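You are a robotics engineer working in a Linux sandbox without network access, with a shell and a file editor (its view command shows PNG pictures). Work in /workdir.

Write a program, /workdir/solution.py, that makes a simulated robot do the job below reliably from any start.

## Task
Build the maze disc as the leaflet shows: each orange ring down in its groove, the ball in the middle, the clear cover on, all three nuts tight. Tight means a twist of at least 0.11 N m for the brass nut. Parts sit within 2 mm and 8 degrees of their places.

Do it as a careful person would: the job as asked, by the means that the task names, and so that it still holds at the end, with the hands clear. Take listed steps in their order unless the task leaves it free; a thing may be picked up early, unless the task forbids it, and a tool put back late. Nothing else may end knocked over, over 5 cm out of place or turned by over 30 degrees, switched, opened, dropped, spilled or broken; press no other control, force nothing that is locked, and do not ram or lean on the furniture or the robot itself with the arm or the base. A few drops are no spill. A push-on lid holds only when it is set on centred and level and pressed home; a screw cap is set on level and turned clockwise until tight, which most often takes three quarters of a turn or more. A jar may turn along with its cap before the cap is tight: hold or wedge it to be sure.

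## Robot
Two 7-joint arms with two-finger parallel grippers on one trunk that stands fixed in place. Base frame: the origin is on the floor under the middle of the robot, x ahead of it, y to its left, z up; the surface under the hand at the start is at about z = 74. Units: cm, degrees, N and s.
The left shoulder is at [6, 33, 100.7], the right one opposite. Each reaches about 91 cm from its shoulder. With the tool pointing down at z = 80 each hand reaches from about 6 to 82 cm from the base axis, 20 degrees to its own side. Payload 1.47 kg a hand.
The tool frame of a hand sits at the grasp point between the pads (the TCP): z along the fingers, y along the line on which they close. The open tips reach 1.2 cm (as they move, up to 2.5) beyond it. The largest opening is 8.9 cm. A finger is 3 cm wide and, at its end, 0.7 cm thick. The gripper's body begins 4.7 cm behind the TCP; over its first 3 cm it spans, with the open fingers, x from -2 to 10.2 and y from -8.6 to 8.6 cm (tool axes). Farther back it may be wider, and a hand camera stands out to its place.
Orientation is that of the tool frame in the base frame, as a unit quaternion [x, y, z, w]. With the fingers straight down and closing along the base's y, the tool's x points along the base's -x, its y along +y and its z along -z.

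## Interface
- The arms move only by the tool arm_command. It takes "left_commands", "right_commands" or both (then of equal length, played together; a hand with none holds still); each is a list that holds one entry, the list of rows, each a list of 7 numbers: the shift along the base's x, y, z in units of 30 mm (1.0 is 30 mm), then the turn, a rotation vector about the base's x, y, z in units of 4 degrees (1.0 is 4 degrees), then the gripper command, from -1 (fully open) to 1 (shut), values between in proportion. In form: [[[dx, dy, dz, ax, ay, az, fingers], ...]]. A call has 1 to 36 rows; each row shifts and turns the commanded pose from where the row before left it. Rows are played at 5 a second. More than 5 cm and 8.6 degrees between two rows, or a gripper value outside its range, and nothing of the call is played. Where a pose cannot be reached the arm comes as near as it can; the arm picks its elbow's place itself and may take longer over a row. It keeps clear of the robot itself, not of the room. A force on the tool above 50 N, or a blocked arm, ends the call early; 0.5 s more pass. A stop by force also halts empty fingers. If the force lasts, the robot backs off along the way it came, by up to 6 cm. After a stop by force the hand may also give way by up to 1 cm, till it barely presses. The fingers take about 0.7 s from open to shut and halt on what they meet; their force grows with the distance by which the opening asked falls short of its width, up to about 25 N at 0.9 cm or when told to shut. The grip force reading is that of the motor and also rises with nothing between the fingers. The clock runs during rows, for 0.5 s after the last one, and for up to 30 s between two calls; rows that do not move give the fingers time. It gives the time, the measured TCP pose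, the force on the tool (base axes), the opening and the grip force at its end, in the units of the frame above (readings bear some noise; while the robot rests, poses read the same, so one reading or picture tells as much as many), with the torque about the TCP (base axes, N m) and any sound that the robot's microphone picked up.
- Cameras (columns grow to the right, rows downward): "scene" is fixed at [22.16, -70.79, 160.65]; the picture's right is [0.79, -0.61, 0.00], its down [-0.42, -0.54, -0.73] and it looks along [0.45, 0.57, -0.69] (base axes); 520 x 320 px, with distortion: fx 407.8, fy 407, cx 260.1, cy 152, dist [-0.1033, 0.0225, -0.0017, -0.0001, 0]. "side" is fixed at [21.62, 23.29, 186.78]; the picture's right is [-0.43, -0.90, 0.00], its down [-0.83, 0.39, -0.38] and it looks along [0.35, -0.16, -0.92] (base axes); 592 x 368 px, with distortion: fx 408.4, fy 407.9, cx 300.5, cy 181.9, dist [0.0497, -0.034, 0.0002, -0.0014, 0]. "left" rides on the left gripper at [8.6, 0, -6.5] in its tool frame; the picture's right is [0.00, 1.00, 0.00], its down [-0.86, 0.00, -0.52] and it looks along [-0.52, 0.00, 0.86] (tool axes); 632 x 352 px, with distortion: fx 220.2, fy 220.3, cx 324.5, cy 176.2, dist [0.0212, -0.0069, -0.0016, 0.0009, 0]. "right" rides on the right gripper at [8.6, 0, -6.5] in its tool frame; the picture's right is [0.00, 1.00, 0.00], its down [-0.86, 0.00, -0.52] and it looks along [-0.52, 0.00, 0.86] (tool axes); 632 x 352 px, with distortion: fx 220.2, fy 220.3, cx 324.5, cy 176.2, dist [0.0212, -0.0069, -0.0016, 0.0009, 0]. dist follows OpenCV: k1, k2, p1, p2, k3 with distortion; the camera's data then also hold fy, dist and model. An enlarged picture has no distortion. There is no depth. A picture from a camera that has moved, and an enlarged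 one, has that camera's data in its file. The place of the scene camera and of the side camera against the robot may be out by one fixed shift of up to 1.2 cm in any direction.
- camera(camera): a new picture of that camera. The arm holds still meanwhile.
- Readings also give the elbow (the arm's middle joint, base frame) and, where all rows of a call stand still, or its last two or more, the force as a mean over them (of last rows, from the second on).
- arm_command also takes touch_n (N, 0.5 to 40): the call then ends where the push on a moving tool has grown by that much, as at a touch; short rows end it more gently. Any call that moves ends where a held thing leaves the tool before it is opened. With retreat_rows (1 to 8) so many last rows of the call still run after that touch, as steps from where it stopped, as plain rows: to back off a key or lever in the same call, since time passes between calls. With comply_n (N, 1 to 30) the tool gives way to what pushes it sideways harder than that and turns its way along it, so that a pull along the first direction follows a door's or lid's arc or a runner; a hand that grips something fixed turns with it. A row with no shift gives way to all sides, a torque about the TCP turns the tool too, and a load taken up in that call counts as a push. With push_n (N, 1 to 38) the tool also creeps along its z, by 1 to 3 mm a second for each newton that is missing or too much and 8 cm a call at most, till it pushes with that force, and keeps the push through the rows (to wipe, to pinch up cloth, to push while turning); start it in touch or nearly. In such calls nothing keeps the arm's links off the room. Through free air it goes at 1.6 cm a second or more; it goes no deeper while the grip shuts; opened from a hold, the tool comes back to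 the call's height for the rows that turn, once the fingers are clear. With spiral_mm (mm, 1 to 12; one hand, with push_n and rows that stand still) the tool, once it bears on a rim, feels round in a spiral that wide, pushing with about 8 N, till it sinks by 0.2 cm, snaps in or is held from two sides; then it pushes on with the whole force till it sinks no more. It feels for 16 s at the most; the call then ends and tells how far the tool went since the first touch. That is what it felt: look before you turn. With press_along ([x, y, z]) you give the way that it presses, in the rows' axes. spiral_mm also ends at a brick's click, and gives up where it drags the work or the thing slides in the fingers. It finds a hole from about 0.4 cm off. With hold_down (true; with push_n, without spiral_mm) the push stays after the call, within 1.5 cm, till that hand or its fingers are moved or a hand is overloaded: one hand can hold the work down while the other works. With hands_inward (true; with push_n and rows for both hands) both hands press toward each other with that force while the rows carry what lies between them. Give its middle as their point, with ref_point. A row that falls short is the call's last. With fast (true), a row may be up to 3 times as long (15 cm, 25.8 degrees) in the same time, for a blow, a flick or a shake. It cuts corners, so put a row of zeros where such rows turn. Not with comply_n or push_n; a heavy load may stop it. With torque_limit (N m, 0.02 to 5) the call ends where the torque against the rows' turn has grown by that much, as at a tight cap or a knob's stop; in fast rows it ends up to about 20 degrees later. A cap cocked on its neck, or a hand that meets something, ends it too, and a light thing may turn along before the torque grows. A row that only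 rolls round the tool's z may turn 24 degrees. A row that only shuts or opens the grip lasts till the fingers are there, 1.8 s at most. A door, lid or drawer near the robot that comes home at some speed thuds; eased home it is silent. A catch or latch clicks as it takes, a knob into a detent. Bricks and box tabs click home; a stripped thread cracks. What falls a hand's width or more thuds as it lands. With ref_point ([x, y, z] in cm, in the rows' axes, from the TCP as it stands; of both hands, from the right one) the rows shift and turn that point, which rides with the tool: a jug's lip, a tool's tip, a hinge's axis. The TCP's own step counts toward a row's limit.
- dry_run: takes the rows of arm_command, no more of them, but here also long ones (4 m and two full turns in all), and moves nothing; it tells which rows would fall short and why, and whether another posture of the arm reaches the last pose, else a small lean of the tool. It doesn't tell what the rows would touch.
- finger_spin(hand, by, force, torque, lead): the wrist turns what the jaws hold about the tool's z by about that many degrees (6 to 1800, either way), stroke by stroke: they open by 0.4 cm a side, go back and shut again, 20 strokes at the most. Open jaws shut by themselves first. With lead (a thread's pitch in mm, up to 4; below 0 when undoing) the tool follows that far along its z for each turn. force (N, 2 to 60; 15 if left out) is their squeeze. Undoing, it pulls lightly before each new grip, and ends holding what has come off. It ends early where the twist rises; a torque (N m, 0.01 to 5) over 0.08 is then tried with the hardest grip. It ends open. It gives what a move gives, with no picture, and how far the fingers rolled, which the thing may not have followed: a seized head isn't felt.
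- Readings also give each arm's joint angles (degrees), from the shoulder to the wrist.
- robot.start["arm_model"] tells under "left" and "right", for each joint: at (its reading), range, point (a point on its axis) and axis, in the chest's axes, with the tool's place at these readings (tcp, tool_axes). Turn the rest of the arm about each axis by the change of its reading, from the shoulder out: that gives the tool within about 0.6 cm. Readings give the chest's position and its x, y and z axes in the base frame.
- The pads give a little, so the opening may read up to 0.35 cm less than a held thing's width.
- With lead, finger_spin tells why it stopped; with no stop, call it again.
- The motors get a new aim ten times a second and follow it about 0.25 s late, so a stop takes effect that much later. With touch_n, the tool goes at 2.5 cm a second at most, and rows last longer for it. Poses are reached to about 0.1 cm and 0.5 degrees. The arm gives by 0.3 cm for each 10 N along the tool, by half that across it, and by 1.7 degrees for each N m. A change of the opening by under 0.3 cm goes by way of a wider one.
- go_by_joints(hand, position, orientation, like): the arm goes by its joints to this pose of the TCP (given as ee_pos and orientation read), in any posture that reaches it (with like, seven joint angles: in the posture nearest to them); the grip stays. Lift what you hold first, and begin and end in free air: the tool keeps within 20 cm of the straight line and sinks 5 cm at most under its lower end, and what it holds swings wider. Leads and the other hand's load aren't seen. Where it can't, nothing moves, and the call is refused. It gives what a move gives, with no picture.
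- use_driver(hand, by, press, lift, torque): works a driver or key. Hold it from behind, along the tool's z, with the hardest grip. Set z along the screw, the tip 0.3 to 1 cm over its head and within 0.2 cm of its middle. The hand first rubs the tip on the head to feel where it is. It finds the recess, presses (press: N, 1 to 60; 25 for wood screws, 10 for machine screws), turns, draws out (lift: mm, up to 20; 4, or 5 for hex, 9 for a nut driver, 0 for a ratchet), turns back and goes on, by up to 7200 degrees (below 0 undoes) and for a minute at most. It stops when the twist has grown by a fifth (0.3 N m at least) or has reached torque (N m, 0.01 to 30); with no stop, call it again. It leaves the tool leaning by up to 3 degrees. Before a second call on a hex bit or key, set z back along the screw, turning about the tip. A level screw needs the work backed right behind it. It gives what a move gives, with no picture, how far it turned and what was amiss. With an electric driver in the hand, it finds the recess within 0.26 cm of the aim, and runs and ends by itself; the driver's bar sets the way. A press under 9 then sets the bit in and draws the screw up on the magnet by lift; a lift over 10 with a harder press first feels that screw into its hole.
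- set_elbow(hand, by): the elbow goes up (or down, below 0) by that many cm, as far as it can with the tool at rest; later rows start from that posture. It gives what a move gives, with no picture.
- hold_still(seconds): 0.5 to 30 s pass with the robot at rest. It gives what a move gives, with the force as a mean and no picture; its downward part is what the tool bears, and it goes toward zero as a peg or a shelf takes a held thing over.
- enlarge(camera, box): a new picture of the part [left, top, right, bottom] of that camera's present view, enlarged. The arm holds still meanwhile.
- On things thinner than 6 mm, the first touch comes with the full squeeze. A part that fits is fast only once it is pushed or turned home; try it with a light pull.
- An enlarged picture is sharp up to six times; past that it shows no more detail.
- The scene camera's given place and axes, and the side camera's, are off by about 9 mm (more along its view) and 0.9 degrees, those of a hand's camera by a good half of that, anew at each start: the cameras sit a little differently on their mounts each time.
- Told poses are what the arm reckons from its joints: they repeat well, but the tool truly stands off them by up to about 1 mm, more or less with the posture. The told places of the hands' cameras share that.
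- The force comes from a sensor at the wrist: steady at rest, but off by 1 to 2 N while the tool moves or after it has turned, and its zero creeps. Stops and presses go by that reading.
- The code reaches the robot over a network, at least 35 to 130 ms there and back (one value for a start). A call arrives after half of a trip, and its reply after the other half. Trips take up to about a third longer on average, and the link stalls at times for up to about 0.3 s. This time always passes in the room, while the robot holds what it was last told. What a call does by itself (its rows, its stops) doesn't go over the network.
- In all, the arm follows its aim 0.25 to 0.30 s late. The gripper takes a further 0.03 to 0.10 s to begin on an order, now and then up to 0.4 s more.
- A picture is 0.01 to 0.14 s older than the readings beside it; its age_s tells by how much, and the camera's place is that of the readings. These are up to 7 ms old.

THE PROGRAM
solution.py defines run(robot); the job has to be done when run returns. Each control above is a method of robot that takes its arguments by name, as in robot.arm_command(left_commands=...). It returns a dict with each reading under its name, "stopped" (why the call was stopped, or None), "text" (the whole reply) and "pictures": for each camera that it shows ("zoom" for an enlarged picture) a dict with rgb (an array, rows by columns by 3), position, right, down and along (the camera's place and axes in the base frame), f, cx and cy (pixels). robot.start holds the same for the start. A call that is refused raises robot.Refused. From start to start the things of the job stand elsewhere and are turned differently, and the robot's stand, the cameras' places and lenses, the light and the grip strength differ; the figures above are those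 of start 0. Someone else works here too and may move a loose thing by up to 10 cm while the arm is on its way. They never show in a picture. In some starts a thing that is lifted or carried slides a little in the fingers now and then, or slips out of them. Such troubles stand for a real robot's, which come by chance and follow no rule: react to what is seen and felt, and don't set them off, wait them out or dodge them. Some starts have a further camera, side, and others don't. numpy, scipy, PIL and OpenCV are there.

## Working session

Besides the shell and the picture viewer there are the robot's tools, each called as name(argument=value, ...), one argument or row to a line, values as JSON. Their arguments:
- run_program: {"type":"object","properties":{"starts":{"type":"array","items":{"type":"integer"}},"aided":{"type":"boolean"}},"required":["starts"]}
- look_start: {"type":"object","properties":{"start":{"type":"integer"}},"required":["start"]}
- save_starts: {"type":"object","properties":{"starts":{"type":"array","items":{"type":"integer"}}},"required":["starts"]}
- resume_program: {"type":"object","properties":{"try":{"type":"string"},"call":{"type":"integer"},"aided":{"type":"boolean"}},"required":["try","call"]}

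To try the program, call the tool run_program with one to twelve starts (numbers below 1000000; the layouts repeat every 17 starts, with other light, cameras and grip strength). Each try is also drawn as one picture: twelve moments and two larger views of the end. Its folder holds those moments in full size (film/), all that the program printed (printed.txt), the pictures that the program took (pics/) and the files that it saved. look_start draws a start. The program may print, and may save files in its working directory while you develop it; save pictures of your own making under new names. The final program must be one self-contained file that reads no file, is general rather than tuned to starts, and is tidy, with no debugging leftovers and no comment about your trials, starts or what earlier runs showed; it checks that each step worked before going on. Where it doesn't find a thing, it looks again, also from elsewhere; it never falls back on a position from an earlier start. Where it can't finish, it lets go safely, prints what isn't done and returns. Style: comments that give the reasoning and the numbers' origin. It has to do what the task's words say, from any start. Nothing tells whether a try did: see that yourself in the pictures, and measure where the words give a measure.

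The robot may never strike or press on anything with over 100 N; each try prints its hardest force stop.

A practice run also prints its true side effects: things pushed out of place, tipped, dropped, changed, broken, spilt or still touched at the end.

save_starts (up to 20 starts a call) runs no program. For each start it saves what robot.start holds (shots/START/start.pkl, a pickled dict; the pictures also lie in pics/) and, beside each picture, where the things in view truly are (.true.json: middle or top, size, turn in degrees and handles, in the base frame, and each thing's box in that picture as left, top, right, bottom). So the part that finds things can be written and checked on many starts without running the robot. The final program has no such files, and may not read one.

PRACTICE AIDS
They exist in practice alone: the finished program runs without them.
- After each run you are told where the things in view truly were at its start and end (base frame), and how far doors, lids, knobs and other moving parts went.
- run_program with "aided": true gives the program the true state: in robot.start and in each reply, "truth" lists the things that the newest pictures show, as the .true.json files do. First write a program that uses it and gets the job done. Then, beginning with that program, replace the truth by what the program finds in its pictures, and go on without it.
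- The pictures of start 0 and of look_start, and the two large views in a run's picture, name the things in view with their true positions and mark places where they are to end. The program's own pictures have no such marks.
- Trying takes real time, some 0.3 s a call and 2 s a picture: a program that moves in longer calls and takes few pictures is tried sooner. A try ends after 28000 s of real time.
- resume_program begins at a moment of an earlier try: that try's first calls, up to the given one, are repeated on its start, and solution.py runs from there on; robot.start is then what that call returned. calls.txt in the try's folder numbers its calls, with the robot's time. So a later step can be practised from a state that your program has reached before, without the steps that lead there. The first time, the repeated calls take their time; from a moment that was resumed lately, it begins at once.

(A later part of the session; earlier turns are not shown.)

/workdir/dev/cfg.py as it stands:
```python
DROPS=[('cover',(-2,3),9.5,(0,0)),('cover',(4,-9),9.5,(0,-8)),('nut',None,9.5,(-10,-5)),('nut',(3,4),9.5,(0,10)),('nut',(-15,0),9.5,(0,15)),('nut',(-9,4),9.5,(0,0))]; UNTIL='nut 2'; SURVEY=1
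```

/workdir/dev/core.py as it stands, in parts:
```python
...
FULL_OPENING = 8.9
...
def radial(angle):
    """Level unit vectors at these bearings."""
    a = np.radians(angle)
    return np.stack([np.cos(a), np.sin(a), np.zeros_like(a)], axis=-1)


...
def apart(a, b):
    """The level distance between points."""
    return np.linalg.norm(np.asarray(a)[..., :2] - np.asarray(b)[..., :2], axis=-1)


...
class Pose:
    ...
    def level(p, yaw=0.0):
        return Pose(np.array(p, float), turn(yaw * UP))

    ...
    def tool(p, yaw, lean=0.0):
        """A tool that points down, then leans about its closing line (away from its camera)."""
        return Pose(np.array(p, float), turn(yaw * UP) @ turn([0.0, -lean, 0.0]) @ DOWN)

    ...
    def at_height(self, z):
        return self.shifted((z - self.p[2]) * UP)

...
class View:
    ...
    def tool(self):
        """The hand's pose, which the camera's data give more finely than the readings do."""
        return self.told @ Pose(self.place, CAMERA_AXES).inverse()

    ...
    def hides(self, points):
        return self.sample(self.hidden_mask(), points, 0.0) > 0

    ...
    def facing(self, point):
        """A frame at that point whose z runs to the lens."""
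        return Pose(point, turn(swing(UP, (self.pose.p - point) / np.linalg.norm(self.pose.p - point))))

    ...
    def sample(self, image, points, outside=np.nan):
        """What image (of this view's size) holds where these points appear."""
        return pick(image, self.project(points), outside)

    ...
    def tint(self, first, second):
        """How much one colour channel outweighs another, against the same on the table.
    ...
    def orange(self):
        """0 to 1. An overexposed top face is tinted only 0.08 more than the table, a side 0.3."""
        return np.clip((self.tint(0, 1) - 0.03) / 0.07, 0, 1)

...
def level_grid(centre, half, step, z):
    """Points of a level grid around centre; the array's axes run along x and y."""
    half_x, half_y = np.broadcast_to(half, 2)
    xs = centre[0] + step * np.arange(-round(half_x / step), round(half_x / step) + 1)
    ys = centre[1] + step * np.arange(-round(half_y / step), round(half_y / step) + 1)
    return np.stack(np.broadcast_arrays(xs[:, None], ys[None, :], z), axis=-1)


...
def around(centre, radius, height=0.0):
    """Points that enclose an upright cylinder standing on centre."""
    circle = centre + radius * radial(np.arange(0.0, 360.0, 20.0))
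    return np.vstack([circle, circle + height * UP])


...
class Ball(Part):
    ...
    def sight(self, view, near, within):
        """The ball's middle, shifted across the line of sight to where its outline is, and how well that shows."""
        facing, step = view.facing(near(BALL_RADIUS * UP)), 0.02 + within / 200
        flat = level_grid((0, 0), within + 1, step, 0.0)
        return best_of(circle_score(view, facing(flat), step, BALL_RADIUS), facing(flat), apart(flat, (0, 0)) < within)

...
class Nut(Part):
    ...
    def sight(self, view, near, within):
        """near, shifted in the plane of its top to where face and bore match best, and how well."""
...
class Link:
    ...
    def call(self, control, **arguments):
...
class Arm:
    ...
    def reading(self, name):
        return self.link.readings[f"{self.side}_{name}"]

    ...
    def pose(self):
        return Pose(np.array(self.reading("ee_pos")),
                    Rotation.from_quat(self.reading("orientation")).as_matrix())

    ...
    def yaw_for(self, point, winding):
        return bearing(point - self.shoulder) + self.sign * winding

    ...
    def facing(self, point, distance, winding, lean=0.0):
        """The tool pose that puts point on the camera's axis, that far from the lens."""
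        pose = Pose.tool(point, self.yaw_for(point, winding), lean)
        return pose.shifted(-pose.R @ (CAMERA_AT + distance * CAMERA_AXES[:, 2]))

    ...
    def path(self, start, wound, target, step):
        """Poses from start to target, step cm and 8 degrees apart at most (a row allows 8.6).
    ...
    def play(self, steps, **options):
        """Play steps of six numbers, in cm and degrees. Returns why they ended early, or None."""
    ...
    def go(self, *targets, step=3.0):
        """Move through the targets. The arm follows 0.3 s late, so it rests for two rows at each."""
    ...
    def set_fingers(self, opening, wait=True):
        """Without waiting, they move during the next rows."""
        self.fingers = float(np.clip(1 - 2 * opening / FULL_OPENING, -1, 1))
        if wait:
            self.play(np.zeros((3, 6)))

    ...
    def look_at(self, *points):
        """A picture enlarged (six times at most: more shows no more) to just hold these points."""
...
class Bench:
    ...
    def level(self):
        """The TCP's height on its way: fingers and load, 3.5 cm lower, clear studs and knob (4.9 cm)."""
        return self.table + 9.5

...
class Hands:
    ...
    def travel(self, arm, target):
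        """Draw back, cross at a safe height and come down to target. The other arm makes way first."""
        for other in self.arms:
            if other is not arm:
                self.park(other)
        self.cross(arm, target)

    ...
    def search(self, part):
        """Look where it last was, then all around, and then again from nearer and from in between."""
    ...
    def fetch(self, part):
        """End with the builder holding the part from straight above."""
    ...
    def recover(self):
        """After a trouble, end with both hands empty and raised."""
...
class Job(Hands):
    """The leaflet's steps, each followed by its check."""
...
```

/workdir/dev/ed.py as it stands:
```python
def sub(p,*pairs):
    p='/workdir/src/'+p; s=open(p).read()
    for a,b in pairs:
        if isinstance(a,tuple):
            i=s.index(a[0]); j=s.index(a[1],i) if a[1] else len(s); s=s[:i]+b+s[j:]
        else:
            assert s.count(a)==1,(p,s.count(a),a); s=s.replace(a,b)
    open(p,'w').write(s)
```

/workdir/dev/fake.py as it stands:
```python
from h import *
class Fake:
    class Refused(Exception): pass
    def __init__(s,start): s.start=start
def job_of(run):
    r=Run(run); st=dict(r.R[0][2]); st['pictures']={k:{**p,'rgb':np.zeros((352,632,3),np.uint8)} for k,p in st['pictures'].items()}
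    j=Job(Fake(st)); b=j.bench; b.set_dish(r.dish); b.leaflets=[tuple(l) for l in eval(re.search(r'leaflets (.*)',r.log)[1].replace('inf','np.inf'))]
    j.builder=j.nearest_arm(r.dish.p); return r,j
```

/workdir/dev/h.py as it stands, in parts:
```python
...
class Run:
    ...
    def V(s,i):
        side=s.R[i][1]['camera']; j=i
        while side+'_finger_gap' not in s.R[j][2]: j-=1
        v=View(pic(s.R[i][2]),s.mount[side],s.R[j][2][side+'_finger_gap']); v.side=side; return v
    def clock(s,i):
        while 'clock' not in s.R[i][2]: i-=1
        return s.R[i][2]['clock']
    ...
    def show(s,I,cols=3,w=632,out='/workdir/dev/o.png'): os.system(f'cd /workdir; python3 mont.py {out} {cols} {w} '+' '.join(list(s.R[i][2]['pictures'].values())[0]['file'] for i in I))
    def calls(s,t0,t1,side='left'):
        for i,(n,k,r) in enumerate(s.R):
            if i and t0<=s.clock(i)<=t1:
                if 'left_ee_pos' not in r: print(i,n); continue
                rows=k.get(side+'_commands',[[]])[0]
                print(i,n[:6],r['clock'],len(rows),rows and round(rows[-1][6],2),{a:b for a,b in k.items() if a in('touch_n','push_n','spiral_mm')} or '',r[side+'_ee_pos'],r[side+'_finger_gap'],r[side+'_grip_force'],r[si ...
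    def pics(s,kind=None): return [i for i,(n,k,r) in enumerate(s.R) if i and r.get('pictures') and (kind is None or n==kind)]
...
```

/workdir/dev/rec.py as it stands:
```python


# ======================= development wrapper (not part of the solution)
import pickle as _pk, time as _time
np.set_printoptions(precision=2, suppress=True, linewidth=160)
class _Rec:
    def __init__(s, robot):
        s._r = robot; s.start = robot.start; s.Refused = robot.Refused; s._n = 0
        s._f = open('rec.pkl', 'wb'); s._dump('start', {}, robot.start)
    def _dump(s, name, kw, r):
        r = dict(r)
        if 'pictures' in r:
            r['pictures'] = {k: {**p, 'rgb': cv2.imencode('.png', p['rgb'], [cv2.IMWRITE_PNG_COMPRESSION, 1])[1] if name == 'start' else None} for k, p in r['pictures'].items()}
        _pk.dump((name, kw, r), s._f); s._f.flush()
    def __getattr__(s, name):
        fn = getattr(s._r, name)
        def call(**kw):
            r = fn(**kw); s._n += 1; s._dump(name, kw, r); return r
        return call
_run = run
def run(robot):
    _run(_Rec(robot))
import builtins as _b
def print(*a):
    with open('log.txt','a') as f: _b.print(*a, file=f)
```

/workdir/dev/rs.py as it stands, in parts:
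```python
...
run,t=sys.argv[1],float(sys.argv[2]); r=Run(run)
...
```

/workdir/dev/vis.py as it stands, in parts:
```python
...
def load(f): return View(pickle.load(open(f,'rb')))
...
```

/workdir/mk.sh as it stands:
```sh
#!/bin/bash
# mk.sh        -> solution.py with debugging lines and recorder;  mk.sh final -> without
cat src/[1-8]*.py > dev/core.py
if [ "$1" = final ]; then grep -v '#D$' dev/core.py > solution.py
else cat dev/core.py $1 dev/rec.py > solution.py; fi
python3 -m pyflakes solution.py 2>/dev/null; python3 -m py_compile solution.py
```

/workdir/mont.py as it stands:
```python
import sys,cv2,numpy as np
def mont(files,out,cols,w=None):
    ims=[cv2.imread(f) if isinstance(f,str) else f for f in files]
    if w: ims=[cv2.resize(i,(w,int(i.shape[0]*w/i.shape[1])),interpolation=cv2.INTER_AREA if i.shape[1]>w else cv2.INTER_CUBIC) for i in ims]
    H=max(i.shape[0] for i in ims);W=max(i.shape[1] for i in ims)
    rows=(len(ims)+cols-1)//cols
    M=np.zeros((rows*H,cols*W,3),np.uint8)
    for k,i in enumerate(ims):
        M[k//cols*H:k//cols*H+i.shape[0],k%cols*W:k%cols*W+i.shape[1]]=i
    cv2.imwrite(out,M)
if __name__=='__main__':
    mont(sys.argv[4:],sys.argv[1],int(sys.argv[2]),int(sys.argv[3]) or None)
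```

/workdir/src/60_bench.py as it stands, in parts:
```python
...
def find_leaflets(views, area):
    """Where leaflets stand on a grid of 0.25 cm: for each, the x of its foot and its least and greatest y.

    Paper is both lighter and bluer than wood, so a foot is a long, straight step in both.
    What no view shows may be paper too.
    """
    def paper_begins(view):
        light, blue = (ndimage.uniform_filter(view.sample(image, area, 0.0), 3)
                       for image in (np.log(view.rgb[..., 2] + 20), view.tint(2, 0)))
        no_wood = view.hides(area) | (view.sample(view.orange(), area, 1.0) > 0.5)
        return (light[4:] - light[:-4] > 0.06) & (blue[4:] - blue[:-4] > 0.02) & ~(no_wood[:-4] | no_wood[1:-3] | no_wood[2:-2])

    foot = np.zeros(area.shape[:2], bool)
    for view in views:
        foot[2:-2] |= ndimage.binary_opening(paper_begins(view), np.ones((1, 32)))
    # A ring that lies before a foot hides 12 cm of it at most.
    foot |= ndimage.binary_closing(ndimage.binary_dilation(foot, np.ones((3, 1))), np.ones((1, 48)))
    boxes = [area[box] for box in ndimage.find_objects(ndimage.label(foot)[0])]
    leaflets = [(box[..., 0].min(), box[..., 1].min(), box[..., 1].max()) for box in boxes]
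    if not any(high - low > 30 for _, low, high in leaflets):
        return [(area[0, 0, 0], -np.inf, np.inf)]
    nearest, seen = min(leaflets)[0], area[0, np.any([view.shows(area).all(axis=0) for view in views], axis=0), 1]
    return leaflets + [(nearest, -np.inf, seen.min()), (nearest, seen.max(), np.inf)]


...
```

View /workdir/dev/o.png

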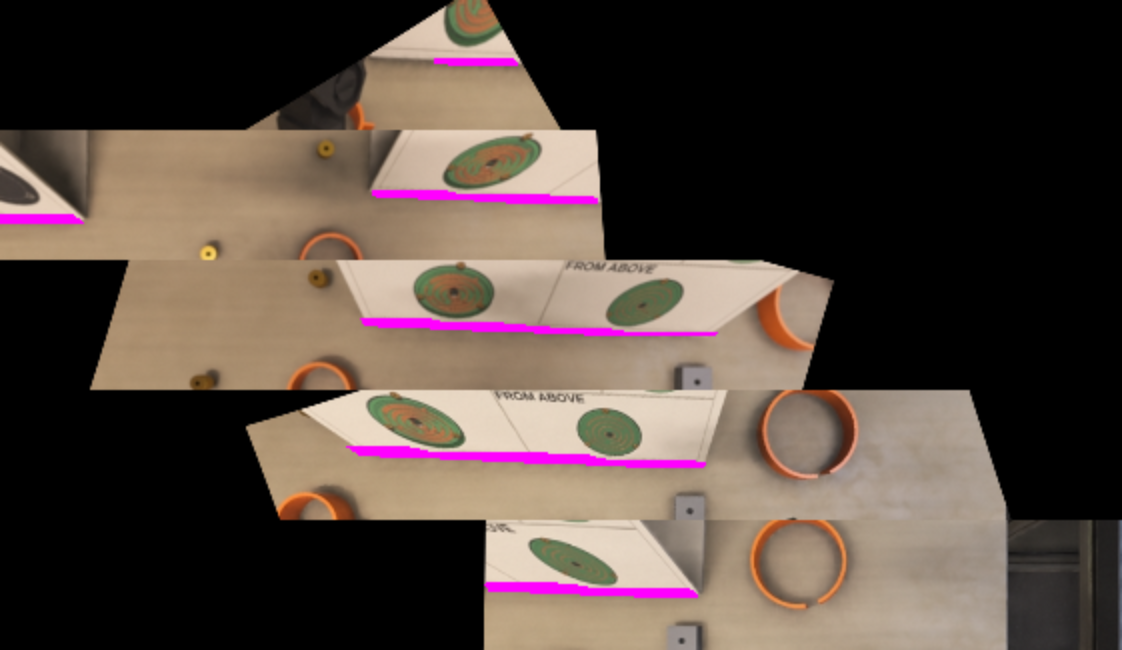

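```bash
cd /workdir && cat > /tmp/e4.py <<'EOF'
import sys; sys.path.insert(0,'/workdir/dev')
from ed import sub
sub('60_bench.py',
 (("    def paper_begins(view):","    # A ring that lies before"),
 '''    def paper_begins(view, grid):
        light, blue = (ndimage.uniform_filter(view.sample(image, grid, 0.0), 3)
                       for image in (np.log(view.rgb[..., 2] + 20), view.tint(2, 0)))
        no_wood = view.hides(grid) | (view.sample(view.orange(), grid, 1.0) > 0.5)
        return (light[4:] - light[:-4] > 0.06) & (blue[4:] - blue[:-4] > 0.02) & ~(no_wood[:-4] | no_wood[1:-3] | no_wood[2:-2])

    foot = np.zeros(area.shape[:2], bool)
    for view in views:
        # Seen aslant, the sheet's side edge prolongs the foot by 8 % of the way from the camera.
        beyond = area + (area - view.pose.p) * [0, 0.07, 0]
        foot[2:-2] |= ndimage.binary_opening(paper_begins(view, area) & paper_begins(view, beyond), np.ones((1, 32)))
'''))
EOF
python3 /tmp/e4.py && ./mk.sh && cd dev && cat > t.py <<'EOF'
from fake import *
for d in sorted(glob.glob('/workdir/runs/02[15]_start*')):
    r,j=job_of(os.path.basename(d)); b=j.bench; t=float(re.search(r'  survey .* (\S+)\n',r.log)[1])
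    S=[i for i in r.pics('camera') if r.clock(i)<=t][-8:]
    area=level_grid(b.dish.p+[20,0,0],(8,70),.25,b.table)
    L=find_leaflets([r.V(i) for i in S],area)
    print(d[-2:],[np.round(l,1).tolist() for l in b.leaflets[:-2]],'->',[np.round(l,1).tolist() for l in L[:-2]],[round(l[2]-l[1],1) for l in L[:-2]])
EOF
python3 t.py; sed -n '/FITTED ball/,/FITTED cover/p' ../runs/025_start90/log.txt | grep -v "settle" | cut -c1-150
```

```text
80 [[76.0, 72.0, 82.0], [78.0, -10.0, 37.0]] -> [[76.3, 71.7, 82.0], [78.1, -7.5, 34.2]] [np.float64(10.2), np.float64(41.8)]
81 [[76.0, 82.0, 92.0], [80.0, 0.0, 47.0]] -> [[76.5, 82.0, 92.0], [79.7, 2.3, 44.0]] [np.float64(10.0), np.float64(41.8)]
82 [[76.0, 82.0, 92.0], [79.0, -3.0, 43.0]] -> [[76.5, 81.7, 92.0], [79.0, -1.0, 40.5]] [np.float64(10.2), np.float64(41.5)]
83 [[76.0, 72.0, 82.0], [80.0, -18.0, 27.0]] -> [[76.5, 72.1, 82.1], [79.7, -16.6, 25.1]] [np.float64(10.0), np.float64(41.8)]
84 [[77.0, 72.0, 82.0], [79.0, -13.0, 31.0]] -> [[77.0, 71.9, 81.9], [79.3, -12.8, 28.4]] [np.float64(10.0), np.float64(41.2)]
85 [[76.0, 62.0, 72.0], [79.0, -21.0, 26.0]] -> [[76.4, 61.7, 71.9], [78.6, -18.8, 22.9]] [np.float64(10.2), np.float64(41.8)]
86 [[77.0, 62.0, 72.0], [79.0, -17.0, 29.0]] -> [[76.7, 61.8, 72.0], [78.7, -15.5, 26.0]] [np.float64(10.2), np.float64(41.5)]
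87 [[77.0, 77.0, 87.0], [77.0, -6.0, 39.0]] -> [[76.5, 77.1, 87.1], [77.0, -4.7, 36.8]] [np.float64(10.0), np.float64(41.5)]
88 [[76.0, 62.0, 72.0], [79.0, -23.0, 22.0]] -> [[76.5, 61.7, 72.0], [79.5, -21.5, 20.2]] [np.float64(10.2), np.float64(41.8)]
89 [[77.0, 62.0, 72.0], [79.0, -18.0, 27.0]] -> [[76.8, 61.8, 72.0], [79.3, -17.2, 24.8]] [np.float64(10.2), np.float64(42.0)]
90 [[76.0, 72.0, 82.0], [79.0, -11.0, 36.0]] -> [[76.5, 71.8, 82.1], [78.7, -8.9, 33.1]] [np.float64(10.2), np.float64(42.0)]
91 [[76.0, 72.0, 82.0], [79.0, -13.0, 34.0]] -> [[76.4, 72.0, 82.0], [78.9, -10.0, 31.4]] [np.float64(10.0), np.float64(41.5)]
92 [[77.0, 72.0, 82.0], [79.0, -9.0, 36.0]] -> [[76.6, 72.0, 82.0], [78.8, -8.7, 33.0]] [np.float64(10.0), np.float64(41.8)]
93 [[81.0, -5.0, 40.0], [81.0, 77.0, 87.0]] -> [[81.5, -4.2, 37.6], [81.5, 77.0, 87.0]] [np.float64(41.8), np.float64(10.0)]
94 [[77.0, 72.0, 82.0], [79.0, -13.0, 33.0]] -> [[76.5, 71.7, 82.0], [79.0, -10.8, 30.7]] [np.float64(10.2), np.float64(41.5)]
95 [[77.0, 62.0, 72.0], [79.0, -17.0, 30.0]] -> [[76.7, 61.9, 71.9], [79.0, -14.8, 26.9]] [np.float64(10.0), np.float64(41.8)]
FITTED ball t=581.8
  take cover left at [46.21 39.04 78.24] lean 0 winding 156 slack 33.9 t=583.8
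      cover 0.5992198 0.8587786259541985 [46.53 39.16 74.95] 4.788441515992423
    look (array([46.53, 39.16, 74.95]), np.float64(-0.0), np.float64(4.8), array([ 0.44,  1.04, -1.13])) [  6.6  -3.1 -15.4 146.2  -0.6  31.8 -23.3]
    grip False 2.2 2.2 27.2 [ 0.16 -0.37 -0.04]
      cover aloft share 0.9747474747474747
      holes 18.8 0.9470802489818851 0.0709925722390273
    gauge [ 0.32 -0.14 -0.38] [-0.06 -0.33 18.73]
    confirm 0.9438775510204082 0.9580276871925325
    touch [ 0.92 -0.77 14.01  0.08 -0.01 -0.  ] [-0.2, -0.5, 0.1]
    cover check [ 3.51 -1.38 -5.    1.02  2.48  0.  ] 0.24663677130044842
    circle 0.1 None [ 0.45 -0.96 28.81] [0.8, -1.3, 3.4]
    cover check [ 3.5  -1.84 -5.09  1.34  2.68  0.  ] 0.25
    circle 0.2 None [ 0.73 -0.62 28.81] [0.3, -0.9, 2.7]
    cover check [ 3.23 -1.48 -4.93  0.9   2.36  0.  ] 0.2544642857142857
    circle 0.3 None [ 0.88 -0.6  28.61] [1.1, -0.2, 2.8]
    cover check [ 3.31 -1.86 -5.02  1.23  2.51  0.  ] 0.26785714285714285
Trying again: the cover does not drop over the studs.
  put down cover [46.53 39.16 74.95] 0
  take cover left at [46.27 39.12 78.13] lean 0 winding 186 slack 33.8 t=633.6
      cover 0.6543764 0.89272030651341 [46.71 39.23 74.99] 4.961993230742473
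    look (array([46.71, 39.23, 74.99]), np.float64(-0.0), np.float64(5.0), array([1.82, 0.7 , 0.36])) [  3.7  -2.6 -12.4 145.6  -0.9  32.3   6.7]
    grip False 2.16 2.2 27.6 [-0.43  0.37 -0.69]
      cover aloft share 0.9558823529411765
      holes 113.30000000000001 0.7292509278427971 0.06854837272060552
    gauge [-0.4  -0.18 -1.19] [ -0.21  -0.08 113.57]
    confirm 0.9219512195121952 0.0537189736502172
    touch [ 0.76 -0.09  0.67  0.06 -0.05  0.33] [0.3, 0.1, 0.0]
    cover check [ 0.32 -0.11  1.02  0.08 -0.2   0.  ] 0.7621359223300971
    cover check [ 0.43  0.13  1.03 -0.05  0.14  0.  ] 0.6615384615384615
FITTED cover t=665.6
```

```bash
cd /workdir/dev && cat > t.py <<'EOF'
from h import *
r=Run('025_start93'); r.calls(850,866)
EOF
python3 t.py | cut -c1-150; cat > x_nut.py <<'EOF'
def _build(self):
    b,arm=self.bench,self.builder; rng=np.random.default_rng(SEED)
    for k,(tilt,z,v,spin) in enumerate(TRIALS):
        nut=next((n for n in b.nuts if not n.missing),None)
        if nut is None: break
        try: self.fetch(nut)
        except (Trouble,Hopeless) as t: print(t); nut.missing=True; self.recover(); continue
        p=np.array([*SPOTS[b.nuts.index(nut)],b.table+z]); a=rng.uniform(0,360)
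        step=np.r_[v/5*radial(a),0,0,spin]
        hand=Pose.tool(p-4*step[:3],arm.yaw_for(p,90),tilt)
        self.travel(arm,hand.at_height(b.level+1)); arm.go(hand)
        rows=[[*map(float,step/[3,3,3,4,4,4]),1.0 if i<3 else 0.3] for i in range(6)]
        r=self.link.call('arm_command',**{arm.side+'_commands':[rows]}); arm.fingers=0.3; arm.load=None
        arm.play(np.zeros((10,6)))
        arm.set_fingers(FULL_OPENING,wait=False); self.travel(arm,arm.facing(np.r_[p[:2],b.table],30,90,0))
        T=self.link.call('camera',camera=arm.side)['truth']
        near=sorted((t for t in T if 'nut' in t['name']),key=lambda t:apart(t['middle'],p))
        near=[t for t in near if all(apart(t['middle'],o.pose.p)>1.5 for o in b.nuts if o is not nut)]
        print('TRIAL',k,tilt,z,v,spin,near and {x:near[0][x] for x in near[0] if x in('middle','size','tilt','up')},near and round(float(apart(near[0]['middle'],p)),1))
        if not near: nut.missing=True; continue
        q=np.r_[near[0]['middle'][:2],b.table]
        for w in (60,150):
            self.travel(arm,arm.facing(q,16,w,8)); view=arm.look_at(around(q,2.5,1.5))
            pose,share=nut.sight(view,Pose.level(q),1.5)
            print('   upright share',share)
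            if share>0.9: break
        nut.pose,nut.missing=pose,share<0.9
Job.build=_build
EOF
echo "SEED=1; SPOTS=[(45,-14),(60,-14),(42,5)]; TRIALS=[(0,9.5,15,s) for s in (0,5,-5,8,0,4)]+[(t,9.5,15,3) for t in (3,-3,6,-6,10,-10,15,-15,20,-20,25,25,30,30)]" > cfg.py; python3 rs.py 021_start84 491.7 dev/cfg.py dev/x_nut.py; python3 -c "
import json,glob
f=glob.glob('/workdir/shots/*/pics/*left*.true.json')[0]; d=json.load(open(f)); print(str(d)[:700])"
```

```text
369 arm_co 851.3 7 1.0  [78.96, 56.2, 83.48] 1.96 25.0 [-0.2, -0.1, -0.1]  
370 arm_co 856.7 20 1.0  [51.69, 62.12, 78.65] 0.0 20.4 [-0.3, 0.0, -0.2]  stopped in row 20 (left hand): the held thing left the tool; the comma
371 arm_co 858.9 8 1.0  [48.18, 60.13, 83.49] 0.0 20.3 [0.0, -0.1, -0.3]  
372 arm_co 859.9 0 []  [48.2, 60.14, 83.49] 0.0 20.2 [-0.1, 0.0, -0.1]  
373 arm_co 862.3 4 -1.0  [48.2, 60.13, 90.49] 8.84 0.2 [-0.1, -0.3, -0.2]  
resume 021_start84 call 269 fitted ['largest ring', 'large ring', 'small ring', 'smallest ring', 'ball', 'cover']
{'time_s': 0.0, 'things': [{'name': 'smallest maze ring', 'centre': [42.7, -33.7, 74.9], 'size': [3.9, 4.0, 1.8], 'yaw': 126.0, 'tilt': 0, 'foot_top_z': [74.0, 75.8], 'box': [-5, 88, 30, 113]}, {'name': 'small maze ring', 'centre': [71.7, 29.0, 74.9], 'size': [7.6, 7.4, 1.8], 'yaw': -77.0, 'tilt': 0, 'foot_top_z': [74.0, 75.8], 'box': [353, 217, 390, 246]}, {'name': 'large maze ring', 'centre': [68.0, -39.3, 74.9], 'size': [11.9, 11.2, 1.8], 'yaw': 98.0, 'tilt': 0, 'foot_top_z': [74.0, 75.8], 'box': [34, 196, 101, 240]}, {'name': 'largest maze ring', 'centre': [43.9, -19.2, 74.9], 'size': [15.0, 15.1, 1.8], 'yaw': -78.0, 'tilt': 0, 'foot_top_z': [74.0, 75.8], 'box': [40, 58, 153, 158]}, {'na
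```

```bash
cd /workdir/dev && sed -i "s/'middle'/'centre'/g; s/'tilt','up'/'tilt','yaw','foot_top_z'/" x_nut.py && sed -i "s/\['truth'\]/['truth']; T=T['things'] if isinstance(T,dict) else T/" x_nut.py && echo "SEED=1; SPOTS=[(45,-14),(60,-14),(42,5)]; TRIALS=[(t,9.5,15,3) for t in (0,0,5,-5,10,-10,15,-15,20,-20,25,25,30,30,35,35,40,40)]" > cfg.py; python3 rs.py 021_start84 491.7 dev/cfg.py dev/x_nut.py
```

```text
resume 021_start84 call 269 fitted ['largest ring', 'large ring', 'small ring', 'smallest ring', 'ball', 'cover']
```

resume_program(
  try="021_start84",
  call=269,
  aided=true,
)

```text
start 84: the program ran to its end; ended at 565 s after 33 calls; force stops 0; side effects: none; picture: runs/026_start84/film.png
truly, at the start (base frame, cm): smallest maze ring middle [59.2, -32.7, 74.9], turned -58.0 degrees; small maze ring middle [84.4, 44.9, 74.9], turned 95.0 degrees; large maze ring middle [59.2, -16.1, 74.9], turned -55.0 degrees; largest maze ring middle [38.1, -5.1, 74.9], turned 33.0 degrees; steel ball middle [67.4, -2.3, 74.6], turned -68.0 degrees; clear cover middle [52.6, 42.0, 76.1], turned 85.0 degrees; brass nut middle [76.4, 3.8, 74.7], turned 32.0 degrees; brass nut middle [67.3, 42.5, 74.7], turned 169.0 degrees; brass nut middle [73.1, 29.8, 74.7], turned -156.0 degrees; ball holder middle [73.5, -4.0, 74.6], turned -90.0 degrees; maze dish middle [60.5, 12.0, 76.4], turned -90.0 degrees; cover rest middle [56.1, 41.1, 74.6], turned -81.0 degrees
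truly, at the end (base frame, cm): smallest maze ring middle [60.1, 11.8, 76.0], turned -89.0 degrees; small maze ring middle [60.6, 11.8, 76.0], turned -90.0 degrees; large maze ring middle [60.5, 12.4, 76.0], turned -91.0 degrees; largest maze ring middle [60.6, 12.0, 76.0], turned -90.0 degrees; clear cover middle [60.5, 12.0, 77.9], turned 30.0 degrees; brass nut middle [76.4, 3.8, 74.7], turned 32.0 degrees; brass nut middle [45.9, -7.9, 74.7], turned -30.0 degrees; brass nut middle [56.9, -13.3, 74.7], turned 51.0 degrees; lamp module middle [56.0, 70.0, 76.1], turned -90.0 degrees; tower pole middle [55.0, 80.0, 76.9], turned -90.0 degrees; lamp module middle [67.0, 69.0, 76.1], turned -90.0 degrees; cover rest middle [56.1, 41.1, 74.6], turned -81.0 degrees
```

```bash
cd /workdir; grep "TRIAL\|upright\|Error\|Traceback" runs/026*/log.txt | cut -c1-200
```

```text
TRIAL 0 0 9.5 15 3 {'centre': [45.9, -7.9, 74.7], 'size': [2.0, 2.0, 1.5], 'yaw': -30.0, 'tilt': 180, 'foot_top_z': [74.0, 75.5]} 6.2
   upright share 0.33463758
   upright share 0.35249382
```

```bash
cd /workdir; tail -4 runs/026*/log.txt | cut -c1-200; cd dev; echo "SEED=2; SPOTS=[(45,-4),(44,40),(42,18)]; TRIALS=[(t,9.5,15,3) for t in (0,0,5,-5,10,-10,15,-15,20,-20,25,25,30,30,35,35,40,40)]" > cfg.py; python3 rs.py 021_start84 491.7 dev/cfg.py dev/x_nut.py
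```

```text
      settle 0.91/0.53
    grip False 1.96 2.0 28.1 [-0.04  0.27  0.29]
Stopped: the left hand did not get to its aim (left hand out of reach, approached as far as the arm can: row 2 (row 2: the arm is stretched; short by 1.2 cm and 1.0 degrees)).
Not fitted: nut 1, nut 2, nut 3.
resume 021_start84 call 269 fitted ['largest ring', 'large ring', 'small ring', 'smallest ring', 'ball', 'cover']
```

resume_program(
  try="021_start84",
  call=269,
  aided=true,
)

```text
start 84: the program ran to its end; ended at 637 s after 71 calls; force stops 0; side effects: none; picture: runs/027_start84/film.png
truly, at the start (base frame, cm): smallest maze ring middle [59.2, -32.7, 74.9], turned -58.0 degrees; small maze ring middle [84.4, 44.9, 74.9], turned 95.0 degrees; large maze ring middle [59.2, -16.1, 74.9], turned -55.0 degrees; largest maze ring middle [38.1, -5.1, 74.9], turned 33.0 degrees; steel ball middle [67.4, -2.3, 74.6], turned -68.0 degrees; clear cover middle [52.6, 42.0, 76.1], turned 85.0 degrees; brass nut middle [76.4, 3.8, 74.7], turned 32.0 degrees; brass nut middle [67.3, 42.5, 74.7], turned 169.0 degrees; brass nut middle [73.1, 29.8, 74.7], turned -156.0 degrees; ball holder middle [73.5, -4.0, 74.6], turned -90.0 degrees; maze dish middle [60.5, 12.0, 76.4], turned -90.0 degrees; cover rest middle [56.1, 41.1, 74.6], turned -81.0 degrees
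truly, at the end (base frame, cm): smallest maze ring middle [60.1, 11.8, 76.0], turned -89.0 degrees; small maze ring middle [60.6, 11.8, 76.0], turned -90.0 degrees; large maze ring middle [60.5, 12.4, 76.0], turned -91.0 degrees; largest maze ring middle [60.6, 12.0, 76.0], turned -90.0 degrees; steel ball middle [60.7, 12.0, 75.9], turned -9.0 degrees; clear cover middle [60.5, 12.0, 77.9], turned 30.0 degrees; brass nut middle [38.5, 31.9, 74.7], turned 36.0 degrees; brass nut middle [40.6, -5.5, 74.7], turned 113.0 degrees; brass nut middle [46.9, 39.7, 74.7], turned 150.0 degrees; lamp module middle [56.0, 70.0, 76.1], turned -90.0 degrees; tower pole middle [55.0, 80.0, 76.9], turned -90.0 degrees; lamp module middle [67.0, 69.0, 76.1], turned -90.0 degrees; cover rest middle [56.1, 41.1, 74.6], turned -81.0 degrees
```

```bash
cd /workdir; grep "TRIAL\|Stopped\|Traceback" runs/027*/log.txt | cut -c1-200
```

```text
TRIAL 0 0 9.5 15 3 {'centre': [40.6, -5.5, 74.7], 'size': [2.0, 2.0, 1.5], 'yaw': 113.0, 'tilt': 180, 'foot_top_z': [74.0, 75.5]} 4.6
TRIAL 1 0 9.5 15 3 {'centre': [46.9, 39.7, 74.7], 'size': [2.0, 2.0, 1.5], 'yaw': 150.0, 'tilt': 180, 'foot_top_z': [74.0, 75.5]} 2.9
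TRIAL 2 5 9.5 15 3 {'centre': [38.5, 31.9, 74.7], 'size': [2.0, 2.0, 1.5], 'yaw': 36.0, 'tilt': 180, 'foot_top_z': [74.0, 75.5]} 14.3
```

```bash
cd /workdir/dev; echo "SEED=2; SPOTS=[(45,-2),(42,40),(42,18)]; TRIALS=[(-40,3.1,0,0),(-55,2.9,0,0),(-68,2.9,0,0)]" > cfg.py; python3 rs.py 021_start84 491.7 dev/cfg.py dev/x_nut.py
```

```text
resume 021_start84 call 269 fitted ['largest ring', 'large ring', 'small ring', 'smallest ring', 'ball', 'cover']
```

resume_program(
  try="021_start84",
  call=269,
  aided=true,
)

```text
start 84: the program ran to its end; ended at 539 s after 23 calls; force stops 0; side effects: none; picture: runs/028_start84/film.png
truly, at the start (base frame, cm): smallest maze ring middle [59.2, -32.7, 74.9], turned -58.0 degrees; small maze ring middle [84.4, 44.9, 74.9], turned 95.0 degrees; large maze ring middle [59.2, -16.1, 74.9], turned -55.0 degrees; largest maze ring middle [38.1, -5.1, 74.9], turned 33.0 degrees; steel ball middle [67.4, -2.3, 74.6], turned -68.0 degrees; clear cover middle [52.6, 42.0, 76.1], turned 85.0 degrees; brass nut middle [76.4, 3.8, 74.7], turned 32.0 degrees; brass nut middle [67.3, 42.5, 74.7], turned 169.0 degrees; brass nut middle [73.1, 29.8, 74.7], turned -156.0 degrees; ball holder middle [73.5, -4.0, 74.6], turned -90.0 degrees; maze dish middle [60.5, 12.0, 76.4], turned -90.0 degrees; cover rest middle [56.1, 41.1, 74.6], turned -81.0 degrees
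truly, at the end (base frame, cm): smallest maze ring middle [60.1, 11.8, 76.0], turned -89.0 degrees; small maze ring middle [60.6, 11.8, 76.0], turned -90.0 degrees; large maze ring middle [60.5, 12.4, 76.0], turned -91.0 degrees; largest maze ring middle [60.6, 12.0, 76.0], turned -90.0 degrees; steel ball middle [60.7, 12.0, 75.9], turned -9.0 degrees; clear cover middle [60.5, 12.0, 77.9], turned 30.0 degrees; brass nut middle [76.4, 3.8, 74.7], turned 32.0 degrees; brass nut middle [67.2, 42.6, 74.7], turned 176.0 degrees; brass nut middle [43.3, 36.7, 74.9], turned 82.0 degrees; lamp module middle [56.0, 70.0, 76.1], turned -90.0 degrees; tower pole middle [55.0, 80.0, 76.9], turned -90.0 degrees; lamp module middle [67.0, 69.0, 76.1], turned -90.0 degrees; cover rest middle [56.1, 41.1, 74.6], turned -81.0 degrees
```

```bash
cd /workdir; grep "TRIAL\|Stopped\|Traceback" runs/028*/log.txt | cut -c1-200; cd dev; cat > t.py <<'EOF'
from h import *
r=Run('028_start84'); r.mount=Run('021_start84').mount
I=[i for i in r.pics('enlarge') if r.R[i][2] and r.V(i).opening>8]; print(I); r.show(I[:6],cols=3,w=420)
for i,(n,k,x) in enumerate(r.R):
    if n=='arm_command' and len(k['left_commands'][0])==10 and not np.any(np.array(k['left_commands'][0])[:,:6]): print(x['left_joint angles'],x['left_elbow'])
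print(Run('021_start84').R[0][2]['arm_model']['left']['range'])
EOF
python3 t.py
```

```text
Stopped: the left hand did not get to its aim (stopped in row 2 (left hand): the held thing left the tool; the commanded pose is now the measured one).
[]Traceback (most recent call last):
  File "/workdir/mont.py", line 12, in <module>
    mont(sys.argv[4:],sys.argv[1],int(sys.argv[2]),int(sys.argv[3]) or None)
    ~~~~^^^^^^^^^^^^^^^^^^^^^^^^^^^^^^^^^^^^^^^^^^^^^^^^^^^^^^^^^^^^^^^^^^^^
  File "/workdir/mont.py", line 5, in mont
    H=max(i.shape[0] for i in ims);W=max(i.shape[1] for i in ims)
ValueError: max() iterable argument is empty
Traceback (most recent call last):
  File "/workdir/dev/t.py", line 5, in <module>
    if n=='arm_command' and len(k['left_commands'][0])==10 and not np.any(np.array(k['left_commands'][0])[:,:6]): print(x['left_joint angles'],x['left_elbow'])
                                ~^^^^^^^^^^^^^^^^^
KeyError: 'left_commands'
```

View /workdir/dev/o.png

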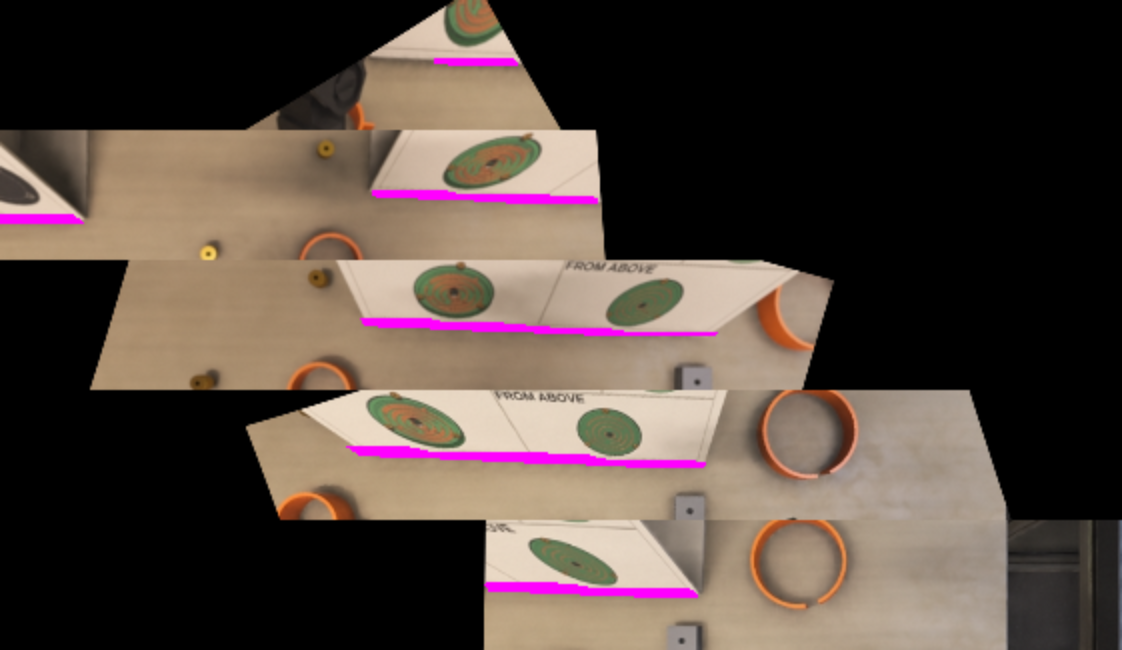

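```bash
cd /workdir/dev; grep FITTED ../runs/025_start91/log.txt | tail -5; T=$(grep "FITTED cover" ../runs/025_start91/log.txt | sed 's/.*t=//'); python3 - <<'EOF'
s=open('x_nut.py').read()
s=s.replace("        self.travel(arm,hand.at_height(b.level+1)); arm.go(hand)\n","        try: self.travel(arm,hand.at_height(b.level+1)); arm.go(hand,step=1.5)\n        except Trouble as t: print(t)\n        print('JOINTS',arm.reading('joint angles'),arm.reading('elbow'))\n")
s=s.replace("        arm.set_fingers(FULL_OPENING,wait=False); self.travel","        arm.go(arm.pose.at_height(b.level+1))\n        arm.set_fingers(FULL_OPENING,wait=False); self.travel")
open('x_nut.py','w').write(s)
EOF
echo "SEED=2; SPOTS=[(45,-2),(42,52),(42,18)]; TRIALS=[(-40,3.1,0,0),(-55,2.9,0,0),(-68,2.9,0,0)]" > cfg.py; python3 rs.py 025_start91 $T dev/cfg.py dev/x_nut.py; python3 -c "
from h import *
print(Run('021_start84').R[0][2]['arm_model']['left']['range'])"
```

```text
FITTED ball t=504.7
FITTED cover t=536.4
FITTED nut 1 t=714.3
FITTED nut 2 t=912.5
FITTED nut 3 t=1103.2
resume 025_start91 call 288 fitted ['largest ring', 'large ring', 'small ring', 'smallest ring', 'ball', 'cover']
[[-175.0, 175.0], [-116.0, 118.0], [-175.0, 175.0], [-3.0, 181.0], [-175.0, 175.0], [-95.0, 178.0], [-175.0, 175.0]]
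```

```bash
cd /workdir && ls && wc -l src/* && cat dev/cfg.py && cat dev/x_nut.py
```

```text
__pycache__
dev
mk.sh
mont.py
pics
runs
shots
solution.py
src
start0
tr.py
  163 src/10_head.py
  316 src/20_view.py
  271 src/30_shapes.py
  200 src/35_parts.py
  173 src/40_arm.py
   61 src/50_dish.py
  119 src/60_bench.py
  279 src/70_hands.py
  342 src/80_job.py
 1924 total
SEED=2; SPOTS=[(45,-2),(42,52),(42,18)]; TRIALS=[(-40,3.1,0,0),(-55,2.9,0,0),(-68,2.9,0,0)]
def _build(self):
    b,arm=self.bench,self.builder; rng=np.random.default_rng(SEED)
    for k,(tilt,z,v,spin) in enumerate(TRIALS):
        nut=next((n for n in b.nuts if not n.missing),None)
        if nut is None: break
        try: self.fetch(nut)
        except (Trouble,Hopeless) as t: print(t); nut.missing=True; self.recover(); continue
        p=np.array([*SPOTS[b.nuts.index(nut)],b.table+z]); a=rng.uniform(0,360)
        step=np.r_[v/5*radial(a),0,0,spin]
        hand=Pose.tool(p-4*step[:3],arm.yaw_for(p,90),tilt)
        try: self.travel(arm,hand.at_height(b.level+1)); arm.go(hand,step=1.5)
        except Trouble as t: print(t)
        print('JOINTS',arm.reading('joint angles'),arm.reading('elbow'))
        rows=[[*map(float,step/[3,3,3,4,4,4]),1.0 if i<3 else 0.3] for i in range(6)]
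        r=self.link.call('arm_command',**{arm.side+'_commands':[rows]}); arm.fingers=0.3; arm.load=None
        arm.play(np.zeros((10,6)))
        arm.go(arm.pose.at_height(b.level+1))
        arm.set_fingers(FULL_OPENING,wait=False); self.travel(arm,arm.facing(np.r_[p[:2],b.table],30,90,0))
        T=self.link.call('camera',camera=arm.side)['truth']; T=T['things'] if isinstance(T,dict) else T
        near=sorted((t for t in T if 'nut' in t['name']),key=lambda t:apart(t['centre'],p))
        near=[t for t in near if all(apart(t['centre'],o.pose.p)>1.5 for o in b.nuts if o is not nut)]
        print('TRIAL',k,tilt,z,v,spin,near and {x:near[0][x] for x in near[0] if x in('centre','size','tilt','yaw','foot_top_z')},near and round(float(apart(near[0]['centre'],p)),1))
        if not near: nut.missing=True; continue
        q=np.r_[near[0]['centre'][:2],b.table]
        for w in (60,150):
            self.travel(arm,arm.facing(q,16,w,8)); view=arm.look_at(around(q,2.5,1.5))
            pose,share=nut.sight(view,Pose.level(q),1.5)
            print('   upright share',share)
            if share>0.9: break
        nut.pose,nut.missing=pose,share<0.9
Job.build=_build
```

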